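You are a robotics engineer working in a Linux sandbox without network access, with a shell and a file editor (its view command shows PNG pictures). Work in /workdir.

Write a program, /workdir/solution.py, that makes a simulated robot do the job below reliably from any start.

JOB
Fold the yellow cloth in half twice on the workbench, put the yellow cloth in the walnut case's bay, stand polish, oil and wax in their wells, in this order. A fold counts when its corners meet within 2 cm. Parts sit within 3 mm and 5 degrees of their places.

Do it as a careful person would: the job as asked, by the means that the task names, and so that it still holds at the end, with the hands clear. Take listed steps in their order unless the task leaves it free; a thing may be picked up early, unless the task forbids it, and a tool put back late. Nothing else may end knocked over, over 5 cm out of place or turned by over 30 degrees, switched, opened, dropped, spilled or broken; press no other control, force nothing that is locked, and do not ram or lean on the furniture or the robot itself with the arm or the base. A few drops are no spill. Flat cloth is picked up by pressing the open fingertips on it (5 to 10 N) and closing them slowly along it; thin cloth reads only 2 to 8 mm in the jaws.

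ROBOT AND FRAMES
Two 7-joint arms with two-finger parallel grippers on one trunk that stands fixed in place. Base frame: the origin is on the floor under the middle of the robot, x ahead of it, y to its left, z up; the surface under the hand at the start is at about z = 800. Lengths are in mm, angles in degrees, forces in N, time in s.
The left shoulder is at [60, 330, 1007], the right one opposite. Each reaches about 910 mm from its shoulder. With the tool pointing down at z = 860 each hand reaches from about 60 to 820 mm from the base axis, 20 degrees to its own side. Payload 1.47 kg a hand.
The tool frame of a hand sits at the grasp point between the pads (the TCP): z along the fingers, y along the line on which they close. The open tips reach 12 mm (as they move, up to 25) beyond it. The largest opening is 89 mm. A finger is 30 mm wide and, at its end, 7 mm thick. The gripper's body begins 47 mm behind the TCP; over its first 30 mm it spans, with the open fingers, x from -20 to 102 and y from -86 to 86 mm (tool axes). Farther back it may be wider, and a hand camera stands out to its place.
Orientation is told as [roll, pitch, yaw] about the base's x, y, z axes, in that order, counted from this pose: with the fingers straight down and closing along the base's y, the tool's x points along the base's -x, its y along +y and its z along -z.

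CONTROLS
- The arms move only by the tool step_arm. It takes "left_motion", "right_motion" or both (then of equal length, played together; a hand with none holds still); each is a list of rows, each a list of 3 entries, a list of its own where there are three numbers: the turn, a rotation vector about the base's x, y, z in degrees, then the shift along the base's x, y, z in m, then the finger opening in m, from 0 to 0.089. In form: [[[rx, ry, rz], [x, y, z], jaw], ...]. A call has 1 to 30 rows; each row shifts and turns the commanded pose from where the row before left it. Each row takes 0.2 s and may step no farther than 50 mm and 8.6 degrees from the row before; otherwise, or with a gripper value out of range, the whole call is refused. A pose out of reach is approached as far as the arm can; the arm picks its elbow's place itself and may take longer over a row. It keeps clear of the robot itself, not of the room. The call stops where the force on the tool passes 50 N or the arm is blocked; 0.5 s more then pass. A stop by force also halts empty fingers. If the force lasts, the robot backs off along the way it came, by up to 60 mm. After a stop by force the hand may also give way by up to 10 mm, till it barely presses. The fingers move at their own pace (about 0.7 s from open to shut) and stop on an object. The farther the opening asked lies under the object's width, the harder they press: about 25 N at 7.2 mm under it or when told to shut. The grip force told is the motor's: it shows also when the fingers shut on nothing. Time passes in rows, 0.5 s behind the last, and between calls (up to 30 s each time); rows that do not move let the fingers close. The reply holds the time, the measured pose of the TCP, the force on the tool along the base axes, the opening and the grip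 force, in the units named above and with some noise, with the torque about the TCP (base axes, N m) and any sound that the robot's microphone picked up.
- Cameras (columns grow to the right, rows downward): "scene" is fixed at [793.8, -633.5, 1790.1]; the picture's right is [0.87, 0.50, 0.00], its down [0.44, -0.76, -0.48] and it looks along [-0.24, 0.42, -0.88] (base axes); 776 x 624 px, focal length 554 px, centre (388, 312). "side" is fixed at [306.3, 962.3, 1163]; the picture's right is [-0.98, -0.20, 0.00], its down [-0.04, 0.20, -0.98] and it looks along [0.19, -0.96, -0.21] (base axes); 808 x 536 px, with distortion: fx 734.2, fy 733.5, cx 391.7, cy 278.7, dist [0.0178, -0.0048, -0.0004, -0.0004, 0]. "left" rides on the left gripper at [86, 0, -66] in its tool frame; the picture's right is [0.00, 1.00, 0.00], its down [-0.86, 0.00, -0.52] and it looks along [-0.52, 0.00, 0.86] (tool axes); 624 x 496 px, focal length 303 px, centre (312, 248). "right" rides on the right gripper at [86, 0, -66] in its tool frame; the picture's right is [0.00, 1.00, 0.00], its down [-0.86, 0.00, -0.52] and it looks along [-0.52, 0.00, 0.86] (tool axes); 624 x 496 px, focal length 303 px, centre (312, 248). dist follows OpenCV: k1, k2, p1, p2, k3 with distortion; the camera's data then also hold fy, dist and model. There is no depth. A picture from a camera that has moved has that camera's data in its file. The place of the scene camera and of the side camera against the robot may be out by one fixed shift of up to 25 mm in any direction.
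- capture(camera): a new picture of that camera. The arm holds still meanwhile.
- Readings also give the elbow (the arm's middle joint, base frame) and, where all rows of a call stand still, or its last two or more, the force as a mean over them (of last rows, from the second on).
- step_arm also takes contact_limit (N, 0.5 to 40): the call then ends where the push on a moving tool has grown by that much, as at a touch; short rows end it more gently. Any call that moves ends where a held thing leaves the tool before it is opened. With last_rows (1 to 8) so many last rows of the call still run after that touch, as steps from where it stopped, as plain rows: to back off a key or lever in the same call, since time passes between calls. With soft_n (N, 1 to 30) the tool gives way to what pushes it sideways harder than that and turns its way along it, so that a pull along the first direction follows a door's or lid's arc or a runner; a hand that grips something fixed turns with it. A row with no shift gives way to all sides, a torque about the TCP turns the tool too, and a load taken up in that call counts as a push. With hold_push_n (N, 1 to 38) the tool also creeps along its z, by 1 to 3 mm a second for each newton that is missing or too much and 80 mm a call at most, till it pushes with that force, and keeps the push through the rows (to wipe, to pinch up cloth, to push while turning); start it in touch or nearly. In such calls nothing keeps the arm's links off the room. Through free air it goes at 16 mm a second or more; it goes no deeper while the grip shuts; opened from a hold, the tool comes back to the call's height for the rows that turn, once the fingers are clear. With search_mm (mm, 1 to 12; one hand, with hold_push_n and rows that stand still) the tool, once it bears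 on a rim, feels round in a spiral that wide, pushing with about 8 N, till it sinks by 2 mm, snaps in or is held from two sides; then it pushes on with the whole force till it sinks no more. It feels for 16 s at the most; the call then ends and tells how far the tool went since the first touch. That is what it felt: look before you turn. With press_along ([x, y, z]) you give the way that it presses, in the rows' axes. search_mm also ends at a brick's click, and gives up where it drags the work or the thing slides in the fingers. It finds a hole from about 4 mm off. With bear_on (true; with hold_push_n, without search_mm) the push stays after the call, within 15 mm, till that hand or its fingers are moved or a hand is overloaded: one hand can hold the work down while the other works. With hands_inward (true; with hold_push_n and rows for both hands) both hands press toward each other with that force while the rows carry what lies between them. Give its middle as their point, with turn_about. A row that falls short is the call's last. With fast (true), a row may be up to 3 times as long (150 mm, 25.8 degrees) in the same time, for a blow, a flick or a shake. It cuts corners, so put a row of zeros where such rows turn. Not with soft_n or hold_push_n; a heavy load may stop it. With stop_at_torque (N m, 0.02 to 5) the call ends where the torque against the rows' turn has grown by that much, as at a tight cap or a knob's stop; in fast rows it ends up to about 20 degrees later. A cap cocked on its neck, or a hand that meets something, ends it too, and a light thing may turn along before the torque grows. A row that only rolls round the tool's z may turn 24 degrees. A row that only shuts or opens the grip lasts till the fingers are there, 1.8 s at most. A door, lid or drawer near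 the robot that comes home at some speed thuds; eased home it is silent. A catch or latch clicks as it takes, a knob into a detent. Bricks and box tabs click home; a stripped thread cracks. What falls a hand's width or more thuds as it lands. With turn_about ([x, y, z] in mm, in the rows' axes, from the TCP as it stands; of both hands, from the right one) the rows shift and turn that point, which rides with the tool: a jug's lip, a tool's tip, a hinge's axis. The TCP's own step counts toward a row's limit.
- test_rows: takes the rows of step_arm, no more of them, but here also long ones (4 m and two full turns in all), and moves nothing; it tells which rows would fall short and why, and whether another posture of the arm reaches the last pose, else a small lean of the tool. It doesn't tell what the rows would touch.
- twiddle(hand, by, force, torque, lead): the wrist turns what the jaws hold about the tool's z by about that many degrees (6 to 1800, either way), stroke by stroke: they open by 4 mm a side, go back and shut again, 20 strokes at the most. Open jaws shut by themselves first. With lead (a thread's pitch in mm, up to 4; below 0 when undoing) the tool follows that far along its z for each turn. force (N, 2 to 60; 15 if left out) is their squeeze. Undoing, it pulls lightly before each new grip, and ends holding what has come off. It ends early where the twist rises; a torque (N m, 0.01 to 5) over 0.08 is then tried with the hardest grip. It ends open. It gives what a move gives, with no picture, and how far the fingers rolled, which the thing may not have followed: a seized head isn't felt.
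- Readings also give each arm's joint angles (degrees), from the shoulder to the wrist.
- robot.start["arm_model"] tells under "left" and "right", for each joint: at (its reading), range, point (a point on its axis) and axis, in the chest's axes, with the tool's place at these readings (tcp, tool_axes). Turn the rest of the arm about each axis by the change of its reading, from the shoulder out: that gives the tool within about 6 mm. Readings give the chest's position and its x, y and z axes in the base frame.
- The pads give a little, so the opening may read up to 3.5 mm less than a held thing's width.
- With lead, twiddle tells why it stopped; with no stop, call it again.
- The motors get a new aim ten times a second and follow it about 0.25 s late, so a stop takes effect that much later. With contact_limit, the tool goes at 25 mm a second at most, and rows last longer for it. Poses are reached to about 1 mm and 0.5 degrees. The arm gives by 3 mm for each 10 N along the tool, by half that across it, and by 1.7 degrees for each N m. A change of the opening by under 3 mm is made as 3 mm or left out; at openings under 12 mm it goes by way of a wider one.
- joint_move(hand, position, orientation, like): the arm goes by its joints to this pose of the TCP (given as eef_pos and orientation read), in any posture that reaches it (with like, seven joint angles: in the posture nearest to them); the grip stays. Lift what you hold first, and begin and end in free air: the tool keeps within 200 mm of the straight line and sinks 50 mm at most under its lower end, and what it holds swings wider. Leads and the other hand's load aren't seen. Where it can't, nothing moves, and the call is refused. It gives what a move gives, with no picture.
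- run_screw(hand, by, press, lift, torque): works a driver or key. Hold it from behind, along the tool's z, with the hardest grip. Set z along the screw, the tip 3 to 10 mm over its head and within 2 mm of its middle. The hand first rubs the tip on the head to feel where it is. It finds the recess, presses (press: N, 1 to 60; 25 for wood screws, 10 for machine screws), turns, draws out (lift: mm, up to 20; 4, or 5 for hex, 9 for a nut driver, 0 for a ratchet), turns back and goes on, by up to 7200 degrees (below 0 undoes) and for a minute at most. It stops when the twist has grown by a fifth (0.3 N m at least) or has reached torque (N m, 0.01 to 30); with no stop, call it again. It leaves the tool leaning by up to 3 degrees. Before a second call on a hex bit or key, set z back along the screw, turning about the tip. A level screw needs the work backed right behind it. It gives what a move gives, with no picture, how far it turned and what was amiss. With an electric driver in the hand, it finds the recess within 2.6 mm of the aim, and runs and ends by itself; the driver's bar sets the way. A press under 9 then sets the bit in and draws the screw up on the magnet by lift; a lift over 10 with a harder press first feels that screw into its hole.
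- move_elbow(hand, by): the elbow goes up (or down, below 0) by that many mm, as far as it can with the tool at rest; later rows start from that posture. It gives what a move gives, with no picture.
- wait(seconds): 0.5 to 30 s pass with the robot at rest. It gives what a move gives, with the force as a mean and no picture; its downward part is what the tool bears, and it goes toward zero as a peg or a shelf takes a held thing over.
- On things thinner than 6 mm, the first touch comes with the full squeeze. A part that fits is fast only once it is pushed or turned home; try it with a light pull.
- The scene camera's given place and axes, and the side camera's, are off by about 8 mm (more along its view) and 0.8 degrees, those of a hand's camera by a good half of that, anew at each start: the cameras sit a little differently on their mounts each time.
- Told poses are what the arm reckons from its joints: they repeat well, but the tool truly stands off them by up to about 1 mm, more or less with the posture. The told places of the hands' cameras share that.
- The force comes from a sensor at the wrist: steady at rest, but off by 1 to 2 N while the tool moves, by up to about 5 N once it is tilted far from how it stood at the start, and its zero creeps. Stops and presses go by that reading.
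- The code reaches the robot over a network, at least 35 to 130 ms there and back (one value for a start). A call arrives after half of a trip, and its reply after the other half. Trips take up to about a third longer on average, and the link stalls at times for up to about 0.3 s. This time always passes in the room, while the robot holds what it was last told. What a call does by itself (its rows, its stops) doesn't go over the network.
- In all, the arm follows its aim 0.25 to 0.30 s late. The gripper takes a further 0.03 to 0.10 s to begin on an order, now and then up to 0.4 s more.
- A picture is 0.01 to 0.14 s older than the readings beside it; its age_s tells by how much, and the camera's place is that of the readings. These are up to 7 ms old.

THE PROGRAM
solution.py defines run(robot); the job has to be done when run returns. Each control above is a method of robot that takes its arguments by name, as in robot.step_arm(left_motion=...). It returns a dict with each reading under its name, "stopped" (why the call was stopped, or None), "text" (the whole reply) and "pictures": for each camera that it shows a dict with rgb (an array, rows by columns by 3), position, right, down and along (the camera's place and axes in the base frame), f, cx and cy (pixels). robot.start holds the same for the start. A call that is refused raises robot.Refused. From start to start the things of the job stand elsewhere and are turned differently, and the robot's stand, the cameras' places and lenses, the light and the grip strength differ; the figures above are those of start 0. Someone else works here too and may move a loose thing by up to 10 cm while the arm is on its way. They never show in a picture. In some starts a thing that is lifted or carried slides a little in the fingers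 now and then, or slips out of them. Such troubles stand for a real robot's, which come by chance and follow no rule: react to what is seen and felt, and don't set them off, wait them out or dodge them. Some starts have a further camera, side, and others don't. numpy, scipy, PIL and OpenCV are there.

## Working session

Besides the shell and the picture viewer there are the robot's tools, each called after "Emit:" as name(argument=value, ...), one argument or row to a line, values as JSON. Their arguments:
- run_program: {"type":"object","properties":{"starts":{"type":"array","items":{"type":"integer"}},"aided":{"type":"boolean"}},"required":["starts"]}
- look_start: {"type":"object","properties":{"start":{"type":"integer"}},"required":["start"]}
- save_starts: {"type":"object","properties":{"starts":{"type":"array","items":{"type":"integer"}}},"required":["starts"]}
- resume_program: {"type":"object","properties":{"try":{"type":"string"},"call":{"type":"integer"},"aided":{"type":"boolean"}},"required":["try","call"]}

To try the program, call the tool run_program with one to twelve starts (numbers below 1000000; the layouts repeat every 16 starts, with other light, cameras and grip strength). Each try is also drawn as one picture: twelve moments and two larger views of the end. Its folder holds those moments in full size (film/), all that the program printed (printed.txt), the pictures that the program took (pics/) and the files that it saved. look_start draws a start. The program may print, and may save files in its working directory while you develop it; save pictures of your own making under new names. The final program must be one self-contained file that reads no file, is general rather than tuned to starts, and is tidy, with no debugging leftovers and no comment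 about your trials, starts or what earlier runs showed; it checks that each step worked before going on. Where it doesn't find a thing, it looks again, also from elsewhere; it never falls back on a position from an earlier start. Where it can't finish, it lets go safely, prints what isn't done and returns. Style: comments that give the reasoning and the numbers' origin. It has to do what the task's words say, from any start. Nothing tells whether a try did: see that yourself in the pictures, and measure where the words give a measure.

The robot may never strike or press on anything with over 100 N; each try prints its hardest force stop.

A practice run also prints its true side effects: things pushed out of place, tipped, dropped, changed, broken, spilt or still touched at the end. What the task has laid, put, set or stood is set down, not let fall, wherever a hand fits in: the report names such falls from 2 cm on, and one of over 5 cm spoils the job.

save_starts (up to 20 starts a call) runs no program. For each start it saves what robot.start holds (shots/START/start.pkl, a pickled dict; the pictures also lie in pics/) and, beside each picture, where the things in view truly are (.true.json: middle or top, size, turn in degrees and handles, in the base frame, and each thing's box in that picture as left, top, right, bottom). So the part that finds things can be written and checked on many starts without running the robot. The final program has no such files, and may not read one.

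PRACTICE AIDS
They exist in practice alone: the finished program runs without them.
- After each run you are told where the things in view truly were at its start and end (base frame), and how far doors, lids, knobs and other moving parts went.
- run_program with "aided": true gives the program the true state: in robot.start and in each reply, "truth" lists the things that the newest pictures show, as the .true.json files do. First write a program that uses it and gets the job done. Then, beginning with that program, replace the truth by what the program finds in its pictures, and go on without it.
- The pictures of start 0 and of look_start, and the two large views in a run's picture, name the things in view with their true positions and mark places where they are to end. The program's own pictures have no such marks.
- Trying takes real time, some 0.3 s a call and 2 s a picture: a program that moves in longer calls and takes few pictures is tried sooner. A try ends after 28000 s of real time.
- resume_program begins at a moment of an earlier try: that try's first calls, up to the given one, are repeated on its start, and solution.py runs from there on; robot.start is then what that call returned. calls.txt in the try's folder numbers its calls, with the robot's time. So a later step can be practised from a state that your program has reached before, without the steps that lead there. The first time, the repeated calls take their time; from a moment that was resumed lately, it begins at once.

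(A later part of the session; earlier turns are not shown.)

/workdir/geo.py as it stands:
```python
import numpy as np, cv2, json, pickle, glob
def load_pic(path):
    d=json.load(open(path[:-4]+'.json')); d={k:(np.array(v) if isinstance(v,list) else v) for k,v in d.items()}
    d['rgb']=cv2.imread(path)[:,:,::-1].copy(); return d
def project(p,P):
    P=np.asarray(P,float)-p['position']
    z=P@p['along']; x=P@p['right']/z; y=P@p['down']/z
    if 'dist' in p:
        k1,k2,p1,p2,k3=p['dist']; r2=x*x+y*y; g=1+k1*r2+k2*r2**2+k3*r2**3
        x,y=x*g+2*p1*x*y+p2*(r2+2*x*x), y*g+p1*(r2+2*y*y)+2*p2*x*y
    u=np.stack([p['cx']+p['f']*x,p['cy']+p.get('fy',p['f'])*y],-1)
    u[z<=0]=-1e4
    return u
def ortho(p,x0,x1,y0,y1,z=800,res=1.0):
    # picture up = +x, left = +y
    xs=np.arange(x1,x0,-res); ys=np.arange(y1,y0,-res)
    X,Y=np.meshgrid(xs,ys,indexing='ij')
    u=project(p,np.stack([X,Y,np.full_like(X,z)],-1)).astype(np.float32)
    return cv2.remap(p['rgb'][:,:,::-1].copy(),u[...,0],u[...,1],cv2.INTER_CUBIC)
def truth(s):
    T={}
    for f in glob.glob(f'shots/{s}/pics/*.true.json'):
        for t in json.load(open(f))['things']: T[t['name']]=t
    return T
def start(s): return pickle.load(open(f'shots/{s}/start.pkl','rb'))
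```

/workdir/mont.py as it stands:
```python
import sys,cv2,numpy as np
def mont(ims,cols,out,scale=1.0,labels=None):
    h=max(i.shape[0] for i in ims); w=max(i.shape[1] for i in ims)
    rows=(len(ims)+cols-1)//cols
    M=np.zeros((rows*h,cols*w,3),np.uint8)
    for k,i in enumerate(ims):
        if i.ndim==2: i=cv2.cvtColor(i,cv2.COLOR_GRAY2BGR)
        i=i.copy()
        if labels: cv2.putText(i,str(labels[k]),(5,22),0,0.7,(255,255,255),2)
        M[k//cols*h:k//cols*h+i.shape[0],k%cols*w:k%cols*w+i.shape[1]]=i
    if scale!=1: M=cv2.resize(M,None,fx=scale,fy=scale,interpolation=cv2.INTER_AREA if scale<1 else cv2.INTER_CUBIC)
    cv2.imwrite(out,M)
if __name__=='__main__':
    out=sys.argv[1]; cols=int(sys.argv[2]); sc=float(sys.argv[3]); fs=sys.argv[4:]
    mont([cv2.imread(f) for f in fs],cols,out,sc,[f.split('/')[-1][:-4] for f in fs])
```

View /workdir/v/a.png

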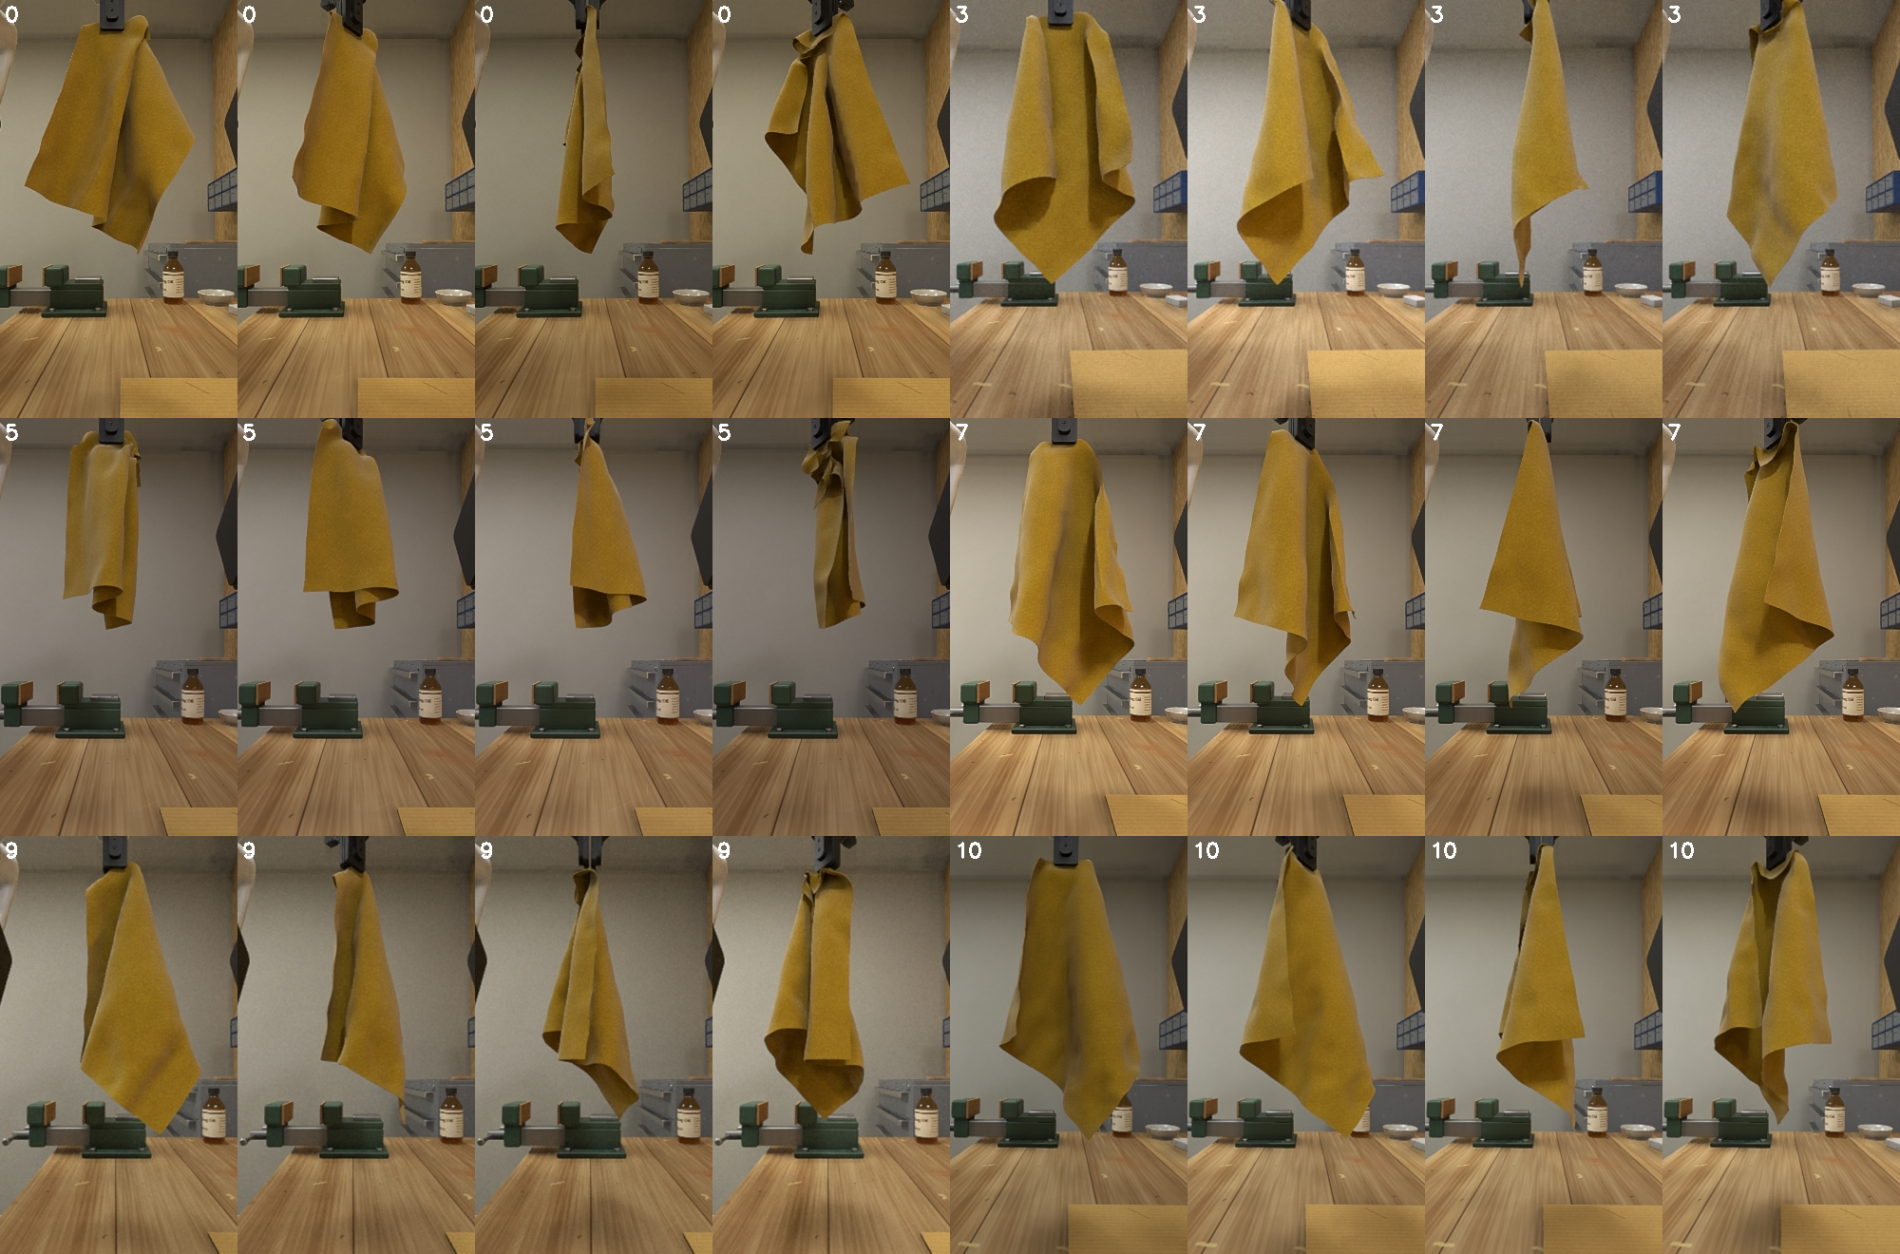

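View /workdir/v/b.png

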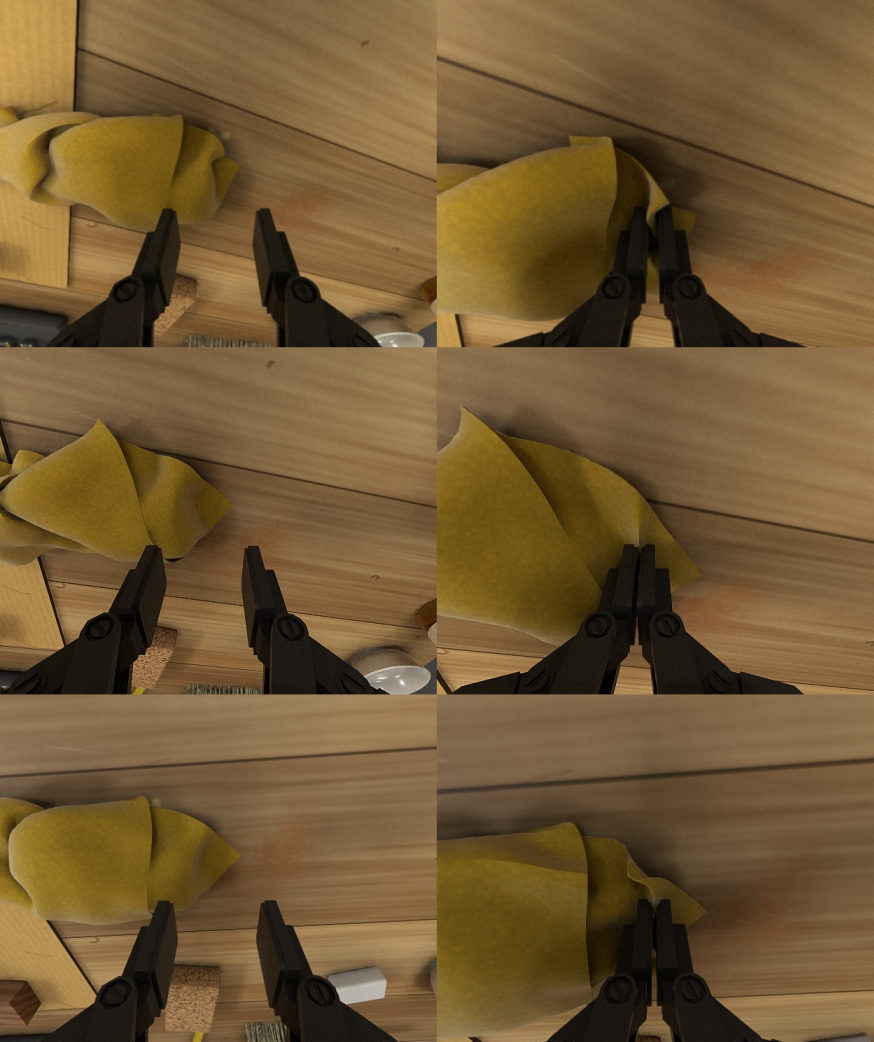

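```bash
cd /workdir; cat > t1.py <<'E'
from geo import *
from mont import *
ims=[]
for s in range(16):
    d=start(s); T=truth(s); p=d['pictures']['left']; c=T['yellow cloth']['centre']
    im=cv2.GaussianBlur(p['rgb'].astype(np.float32),(0,0),1.0)+2
    L=np.log(im); a=L[...,0]-L[...,1]; b=L[...,1]-L[...,2]
    def samp(P):
        u=project(p,np.array([P],float))[0].astype(int); sl=np.s_[u[1]-6:u[1]+7,u[0]-6:u[0]+7]
        return '(%.2f %.2f %3d)'%(np.median(a[sl]),np.median(b[sl]),np.median(im[sl][...,1]))
    k=T['walnut case']['centre']
    print(s,'cloth',samp([c[0]-20,c[1]+20,840]),'card',samp([k[0],k[1]+280,804]),'bench',samp([k[0]-160,k[1]+280,800]),samp([k[0]-130,k[1]+500,800]))
    u=project(p,np.array([c],float))[0]
    f=b-2.0*a
    cr=lambda x: cv2.getRectSubPix(x,(240,150),(u[0]-30,u[1]))
    ims+= [cr(p['rgb'][:,:,::-1].copy()), cv2.applyColorMap(cr(np.clip((f+0.4)*150,0,255).astype(np.uint8)),cv2.COLORMAP_TURBO)]
mont(ims,8,'v/a.png',1)
E
python3 t1.py
```

```text
0 cloth (0.22 1.08 125) card (0.25 0.65 124) bench (0.29 0.49  98) (0.22 0.42 117)
1 cloth (0.19 1.08 164) card (0.20 0.55 177) bench (0.21 0.42 147) (0.16 0.34 163)
2 cloth (0.21 1.22 132) card (0.21 0.55 155) bench (0.21 0.39 130) (0.17 0.34 148)
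3 cloth (0.16 0.79 145) card (0.20 0.50 151) bench (0.18 0.33 130) (0.16 0.31 140)
4 cloth (0.20 0.92 152) card (0.25 0.63 131) bench (0.24 0.44 111) (0.20 0.41 144)
5 cloth (0.17 0.96 139) card (0.19 0.51 147) bench (0.20 0.34 113) (0.16 0.32 140)
6 cloth (0.20 1.09 156) card (0.20 0.54 167) bench (0.19 0.37 146) (0.17 0.34 160)
7 cloth (0.23 1.19 135) card (0.24 0.59 137) bench (0.23 0.39 124) (0.20 0.36 137)
8 cloth (0.17 0.85 154) card (0.19 0.56 171) bench (0.21 0.42 134) (0.15 0.35 161)
9 cloth (0.20 0.77 139) card (0.23 0.60 156) bench (0.27 0.46 113) (0.19 0.38 158)
10 cloth (0.16 0.50 136) card (0.22 0.56 131) bench (0.21 0.36 123) (0.20 0.34 122)
11 cloth (0.20 0.83 181) card (0.24 0.61 178) bench (0.22 0.44 158) (0.20 0.41 169)
12 cloth (0.26 0.83 116) card (0.31 0.65 128) bench (0.30 0.47 107) (0.27 0.45 117)
13 cloth (0.20 0.97 135) card (0.22 0.60 143) bench (0.22 0.44 119) (0.18 0.39 139)
14 cloth (0.17 0.74 165) card (0.21 0.52 172) bench (0.23 0.37 140) (0.17 0.31 163)
15 cloth (0.19 0.70 126) card (0.21 0.55 149) bench (0.22 0.40 121) (0.18 0.35 135)
```

View /workdir/v/a.png

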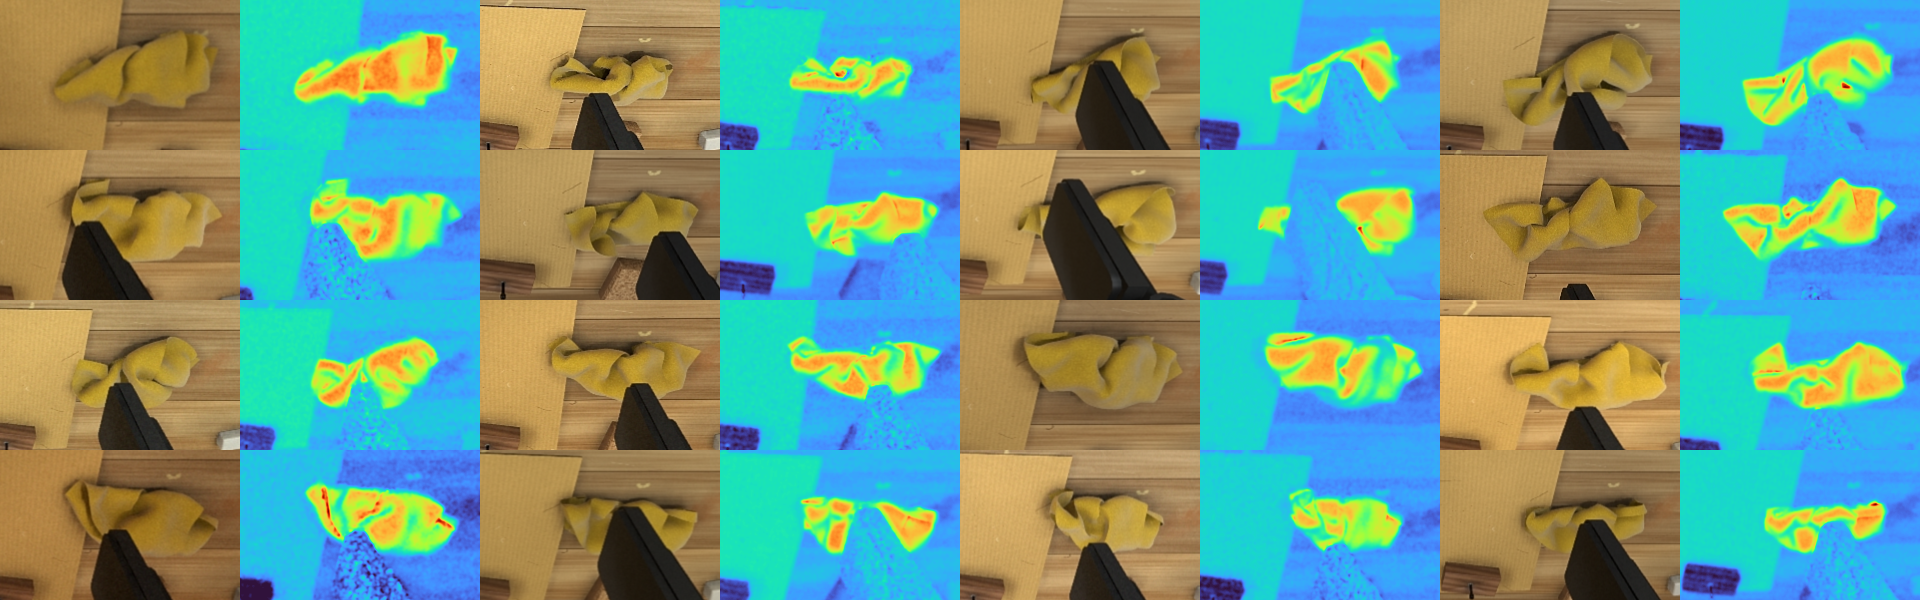

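```bash
cd /workdir; mkdir -p parts; cat > parts/a_core.py <<'E'
import cv2
import numpy as np
from scipy.optimize import least_squares
from scipy.spatial.transform import Rotation

HANDS = ("left", "right")
SHOULDER = {"left": np.array([60.0, 330.0, 1007.0]), "right": np.array([60.0, -330.0, 1007.0])}
DOWN = np.diag([-1.0, 1.0, -1.0])   # tool axes at roll = pitch = yaw = 0
UP = np.array([0.0, 0.0, 1.0])
OPEN = 89.0
TIP = 25.0          # the nearly shut fingertips lie this far beyond the TCP
BENCH = 800.0


def vec(*values):
    return np.array(values, float)


def unit(v):
    return v / max(np.linalg.norm(v), 1e-9)


def at(xy, z):
    return vec(xy[0], xy[1], z)


def heading(v):
    return float(np.degrees(np.arctan2(v[1], v[0])))


def direction(degrees):
    return vec(np.cos(np.radians(degrees)), np.sin(np.radians(degrees)))


def left_of(v):
    return vec(-v[1], v[0])


def wrap(degrees, period=360.0):
    return (degrees + period / 2) % period - period / 2


def euler(roll, pitch, yaw):
    return Rotation.from_euler("xyz", [roll, pitch, yaw], degrees=True).as_matrix() @ DOWN


def turn(rotvec):
    return Rotation.from_rotvec(rotvec, degrees=True).as_matrix()


def turn_between(a, b):
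    return Rotation.from_matrix(b @ a.T).as_rotvec(degrees=True)


def stretch(hand, p, axes):
    """Distance from the shoulder to the wrist. By the arm model the wrist lies 247 mm behind
    the TCP and 76 mm beside the tool's axis, and at most 649 mm from the shoulder."""
    back = p - 247 * axes[:, 2] - SHOULDER[hand]
    along = back @ axes[:, 2]
    return np.hypot(along, np.linalg.norm(back - along * axes[:, 2]) - 76)


def leaned(hand, p, axes):
    """The tool's axes, leaned away from the shoulder just enough to keep p in easy reach."""
    out = unit((p - SHOULDER[hand])[:2])
    hinge = vec(out[1], -out[0], 0)
    low, high = 0.0, 70.0
    if stretch(hand, p, axes) <= 630:
        return axes
    for _ in range(10):
        middle = (low + high) / 2
        if stretch(hand, p, turn(hinge * middle) @ axes) > 630:
            low = middle
        else:
            high = middle
    return turn(hinge * high) @ axes


def azimuth(hand, p):
    return heading(np.asarray(p)[:2] - SHOULDER[hand][:2])


class Arms:
    """Moves the two hands through way points and keeps the newest readings.

    A hand's aim is the array x, y, z, roll, pitch, yaw, jaw. The yaw is not wrapped: the last
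    joint's stop lies where the yaw equals the hand's azimuth from its shoulder, so yaws are kept
    between that and a full turn more, and a move never winds through the stop."""
    FIELDS = {"roll": 3, "pitch": 4, "yaw": 5, "jaw": 6}

    def __init__(self, robot):
        self.robot, self.now = robot, robot.start
        self.aim, self.sent = {}, {}
        for hand in HANDS:
            p, (roll, pitch, yaw) = self.position(hand), self.now[hand + "_orientation"]
            joint = self.now[hand + "_joint angles"][6] * (1 if hand == "left" else -1)
            guess = azimuth(hand, p) + 180 + joint
            jaw = 0.0 if self.width(hand) < 12 else min(OPEN, self.width(hand))
            self.aim[hand] = vec(*p, roll, pitch, guess + wrap(yaw - guess), jaw)
            self.sent[hand] = (p, self.axes(hand))

    def position(self, hand):
        return vec(*self.now[hand + "_eef_pos"])

    def axes(self, hand):
        return euler(*self.now[hand + "_orientation"])

    def force(self, hand):
        return vec(*self.now[hand + "_force"])

    def width(self, hand):
        return self.now[hand + "_gripper_width"]

    def way(self, hand, points):
        aims = [self.aim[hand].copy()]
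        for point in points:
            aim = aims[-1].copy()
            if "p" in point:
                aim[:3] = point["p"]
            if "z" in point:
                aim[2] = point["z"]
            for name, index in self.FIELDS.items():
                aim[index] = point.get(name, aim[index])
            aims.append(aim)
        return aims

    @staticmethod
    def pose(hand, aim):
        return aim[:3].copy(), leaned(hand, aim[:3], euler(*aim[3:6]))

    def leg(self, hand, start, a, b, count):
        """Poses and openings of `count` even rows from aim a to aim b; the hand is at `start`."""
        first = self.pose(hand, a)
        shift, twist = start[0] - first[0], turn_between(first[1], start[1])
        steps = []
        for t in np.arange(1, count + 1) / count:
            aim = a + (b - a) * t
            p, axes = self.pose(hand, aim)
            steps.append((p + shift * (1 - t), turn(twist * (1 - t)) @ axes, aim[6]))
        return steps

    @staticmethod
    def rows(start, steps):
        rows, (p, axes) = [], start
        for q, new, jaw in steps:
            rows.append([turn_between(axes, new).tolist(), ((q - p) / 1000).tolist(),
                         float(np.clip(jaw, 0, OPEN)) / 1000])
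            p, axes = q, new
        return rows

    def move(self, plan, pace=48.0, spin=8.4, **options):
        """plan: {hand: [way point, ...]}, the hands' way points being reached together. A way
        point names what changes (p, z, roll, pitch, yaw, jaw) and may set its own pace (mm a row)
        or least number of rows. Returns why the move stopped, or None."""
        legs = max(len(points) for points in plan.values())
        plan = {hand: list(points) + [{}] * (legs - len(points)) for hand, points in plan.items()}
        aims = {hand: self.way(hand, points) for hand, points in plan.items()}
        steps = {hand: [] for hand in plan}
        for k in range(legs):
            count = max(points[k].get("rows", 1) for points in plan.values())
            longest = min(points[k].get("pace", pace) for points in plan.values())
            starts = {hand: steps[hand][-1][:2] if k else self.sent[hand] for hand in plan}
            while True:
                new = {hand: self.leg(hand, starts[hand], aims[hand][k], aims[hand][k + 1], count)
                       for hand in plan}
                excess = max(max(np.linalg.norm(row[0]) / spin, 1000 * np.linalg.norm(row[1]) / longest)
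                             for hand in plan for row in self.rows(starts[hand], new[hand]))
                if excess <= 1.0001:
                    break
                count = max(count + 1, int(count * excess))
            for hand in plan:
                steps[hand] += new[hand]
        rows = {hand: self.rows(self.sent[hand], steps[hand]) for hand in plan}
        total = len(next(iter(rows.values())))
        stopped = None
        for first in range(0, total, 30):
            self.now = self.robot.step_arm(
                **{hand + "_motion": rows[hand][first:first + 30] for hand in plan}, **options)
            stopped = self.now["stopped"]
            if stopped:
                break
        for hand in plan:
            self.aim[hand], self.sent[hand] = aims[hand][-1], steps[hand][-1][:2]
            # After a stop, or short of a pose, the robot counts on from where the tool is. Under
            # load the tool stands off its order by up to 0.3 mm for each newton.
            slack = 2.0 + 0.5 * np.linalg.norm(self.force(hand))
            astray = np.linalg.norm(self.position(hand) - self.sent[hand][0]) > slack
            askew = np.linalg.norm(turn_between(self.axes(hand), self.sent[hand][1])) > slack * 0.6
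            if stopped or astray or askew:
                self.sent[hand] = (self.position(hand), self.axes(hand))
                self.aim[hand][:3] = self.position(hand)
        return stopped

    def yaw_for(self, hand, p, yaw, period=180.0, prefer=None):
        """Of the yaws that equal `yaw` up to `period`, the one nearest to `prefer` (the present
        one if not given) among those at least 20 degrees off the last joint's stop."""
        middle = azimuth(hand, p) + 180
        prefer = self.aim[hand][5] if prefer is None else prefer
        options = middle + wrap(yaw - middle, period) + period * np.arange(-2, 3)
        return float(min(options, key=lambda y: (max(abs(y - middle), 160), abs(y - prefer))))


class View:
    """A picture with its camera; maps between pixels and points of the base frame."""

    def __init__(self, picture, correction=None):
        self.rgb = np.ascontiguousarray(picture["rgb"])
        self.origin = np.array(picture["position"], float)
        self.axes = np.array([picture[k] for k in ("right", "down", "along")], float).T
        self.matrix = np.array([[picture["f"], 0, picture["cx"]],
                                [0, picture.get("fy", picture["f"]), picture["cy"]], [0, 0, 1]], float)
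        self.dist = np.array(picture.get("dist", np.zeros(5)), float)
        if correction is not None:
            self.origin = self.origin + self.axes @ correction[:3]
            self.axes = self.axes @ turn(correction[3:6])

    def pixels(self, points):
        local = (np.asarray(points, float) - self.origin) @ self.axes
        depth = np.maximum(local[..., 2], 1e-3)
        x, y = local[..., 0] / depth, local[..., 1] / depth
        k1, k2, p1, p2, k3 = self.dist
        r2 = np.minimum(x * x + y * y, 4.0)
        gain = 1 + r2 * (k1 + r2 * (k2 + r2 * k3))
        x, y = (x * gain + 2 * p1 * x * y + p2 * (r2 + 2 * x * x),
                y * gain + p1 * (r2 + 2 * y * y) + 2 * p2 * x * y)
        return np.stack([x, y], -1) * np.diag(self.matrix)[:2] + self.matrix[:2, 2]

    def rays(self, pixels):
        flat = cv2.undistortPoints(np.asarray(pixels, float).reshape(-1, 1, 2), self.matrix, self.dist)
        return np.c_[flat[:, 0], np.ones(len(flat))] @ self.axes.T

    def on_plane(self, pixels, z):
        rays = self.rays(pixels)
        return self.origin[:2] + rays[:, :2] * ((z - self.origin[2]) / rays[:, 2])[:, None]


class Grid:
    """A map of a level rectangle, seen from above with x up and y to the left."""

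    def __init__(self, centre, half, step=1.0):
        half = np.broadcast_to(half, 2)
        self.top, self.step = np.asarray(centre, float)[:2] + half, step
        self.shape = tuple((2 * half / step).astype(int) + 1)

    def places(self, cells):
        """Base x, y of (column, row) cells."""
        return self.top - np.asarray(cells, float)[..., ::-1] * self.step

    def cells(self, places):
        return ((self.top - np.asarray(places, float)[..., :2]) / self.step)[..., ::-1]

    def all_places(self):
        return self.places(np.stack(np.meshgrid(np.arange(self.shape[1]), np.arange(self.shape[0])), -1))

    def draw(self, view, z, image=None):
        """The view's picture, or an image of its size, as it falls on the plane at height z."""
        places = self.all_places()
        pixels = view.pixels(np.dstack([places, np.full(self.shape, z)])).astype(np.float32)
        return cv2.remap(view.rgb if image is None else image, pixels[..., 0], pixels[..., 1], cv2.INTER_LINEAR)

E
cat > parts/dev.py <<'E'

import time as _time
_LOG=open('log.txt','w')
def log(*a):
    print(*[np.round(x,1).tolist() if isinstance(x,np.ndarray) else (round(float(x),2) if isinstance(x,(float,np.floating)) else x) for x in a],file=_LOG,flush=True)
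class Spy:
    def __init__(s,r):
        s.r=r; s.start=r.start; s.Refused=r.Refused; s.T={}; s.n=0; s.note(r.start)
    def note(s,r):
        for x in r.get('truth',[]) or []: s.T[x['name']]=x
    def corners(s): return np.array(s.T['yellow cloth']['own_corners'])
    def __getattr__(s,name):
        f=getattr(s.r,name)
        def call(**kw):
            t=_time.time(); l=f(**kw); s.n+=1; s.note(l)
            if name=='capture':
                c=[x for x in l.get('truth',[]) or [] if x['name']=='yellow cloth']
                log('#%d cap'%s.n,kw['camera'],*([np.array(c[0]['own_corners']).astype(int).tolist(),c[0]['lies_open'],c[0]['top_z']] if c else []))
            elif 'time' in l:
                hs=[h for h in HANDS if h+'_motion' in kw or kw.get('hand')==h] or HANDS
                extra=[x[:150] for x in l['text'].split('\n') if not x.startswith(('left','right','time','chest','stopped'))]
                log('#%d t=%.1f(%.0fs)'%(s.n,l['time'],_time.time()-t),*['%s%s %s F%s w%.1f g%.0f|'%(h[0],l[h+'_eef_pos'],[int(round(v)) for v in l[h+'_orientation']],l[h+'_force'],l[h+'_gripper_width'],l[h+'_grasp_force']) for h in hs],(l['stopped'] or '')[:90],*extra)
            return l
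        return call
E
cat > e3.py <<'E'
def yellowness(rgb):
    L=np.log(cv2.GaussianBlur(rgb.astype(np.float32),(0,0),0.8)+4)
    f=3*L[...,1]-L[...,2]-2*L[...,0]
    return np.where(rgb[...,1]>35,f,0).astype(np.float32)
def cam_pose(target,height,yaw,pitch):
    # TCP pose such that the camera is straight above target
    return at(target,BENCH+height)-euler(0,pitch,yaw)@vec(86,0,-66)
def look(g,hand,c,height=500,name=None,others={}):
    yaw=g.yaw_for(hand,c,0,90,)
    g.move({hand:[dict(p=cam_pose(c,height,yaw,17),yaw=yaw,pitch=17,roll=0,jaw=OPEN)],**others})
    v=View(g.robot.capture(camera=hand)['pictures'][hand])
    G=Grid(c,320); f=G.draw(v,803,yellowness(v.rgb))
    m=cv2.morphologyEx((f>0.33).astype(np.uint8),cv2.MORPH_CLOSE,np.ones((7,7)))
    cs=cv2.findContours(m,cv2.RETR_EXTERNAL,cv2.CHAIN_APPROX_NONE)[0]
    k=max(cs,key=cv2.contourArea)
    if name:
        im=G.draw(v,803)[:,:,::-1].copy()
        for i,q in enumerate(g.robot.corners()): cv2.putText(im,str(i),tuple(G.cells(q).astype(int)+[3,-3]),0,0.6,(255,0,0),2); cv2.circle(im,tuple(G.cells(q).astype(int)),2,(255,0,0),-1)
        cv2.imwrite(name+'.png',im)
    return G.places(k[:,0])
def inward(o,v):
    n=o[np.linalg.norm(o-v,axis=1)<45]; return unit(n.mean(0)-v)
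def pinch(g,spots,w=40,inset=18):
    P={h:v+d*inset for h,(v,d) in spots.items()}
    g.move({h:[dict(p=at(P[h],900),yaw=g.yaw_for(h,P[h],heading(spots[h][1])+90,prefer=azimuth(h,P[h])+180),pitch=0,jaw=w),dict(z=842)] for h in spots})
    for h in spots:
        g.move({h:[dict(z=815,pace=5)]},contact_limit=4)
    g.move({h:[dict(z=max(g.aim[h][2]-2.5,822)),dict(jaw=0,rows=6),dict(rows=1)] for h in spots})
def run(robot):
    robot=Spy(robot); g=Arms(robot); T=robot.T
    x0=T['workbench']['top'][0]-260; y0=T['walnut case']['centre'][1]+142
    c=vec(x0+215,max(y0+230,50))
    o=look(g,'left',T['yellow cloth']['centre'][:2],330,'L0',{'right':[dict(p=vec(330,-300,1050),yaw=150)]})
    v=o[np.argmax(o[:,1])]
    u=unit(vec(0.35,1))
    for it in range(2):
        pinch(g,{'left':(v,inward(o,v))})
        a=c-u*240; b=c+u*200
        yaw=g.yaw_for('left',b,heading(u)+90)
        g.move({'left':[dict(z=1000),dict(p=at(a,1260),yaw=yaw),dict(rows=2),dict(p=at(a+u*40,1190),pace=30),dict(p=at(b-u*40,860),pace=35),dict(p=at(b,832),pace=25),dict(jaw=40,rows=2),dict(z=900)]})
        o=look(g,'left',c,500,'L%d'%(it+1))
        v=o[np.argmax(np.linalg.norm(o-b,axis=1))]
    Cc=v; Aa=o[np.argmax(o@u)]; ax=unit(Aa-Cc)
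    lat=np.abs((o-Aa)@left_of(ax)); lat[np.linalg.norm(o-Aa,axis=1)<260]=0
    Q=o[np.argmax(lat)]
    pinch(g,{'left':(Aa,inward(o,Aa)),'right':(Q,inward(o,Q))})
    L=np.linalg.norm(g.aim['left'][:2]-g.aim['right'][:2])
    dy=90-heading(g.aim['left'][:2]-g.aim['right'][:2])
    log('L',L,'dy',dy)
    pl={}
    for h,s in (('left',1),('right',-1)):
        y=c[1]+s*L/2
        pl[h]=[dict(z=1000),dict(p=vec(x0+20,y,1160),yaw=g.aim[h][5]+dy),dict(rows=2),dict(p=vec(x0+60,y,1080),pace=30),dict(p=vec(x0+340,y,860),pace=35),dict(p=vec(x0+390,y,834),pace=25),dict(jaw=40,rows=2),dict(z=900)]
    g.move(pl)
    look(g,'left',c,500,'L3',{'right':[dict(p=vec(330,-300,1050))]})
E
cat parts/a_core.py parts/dev.py e3.py > solution.py; python3 -c "import solution"
```

```text
(no output)
```

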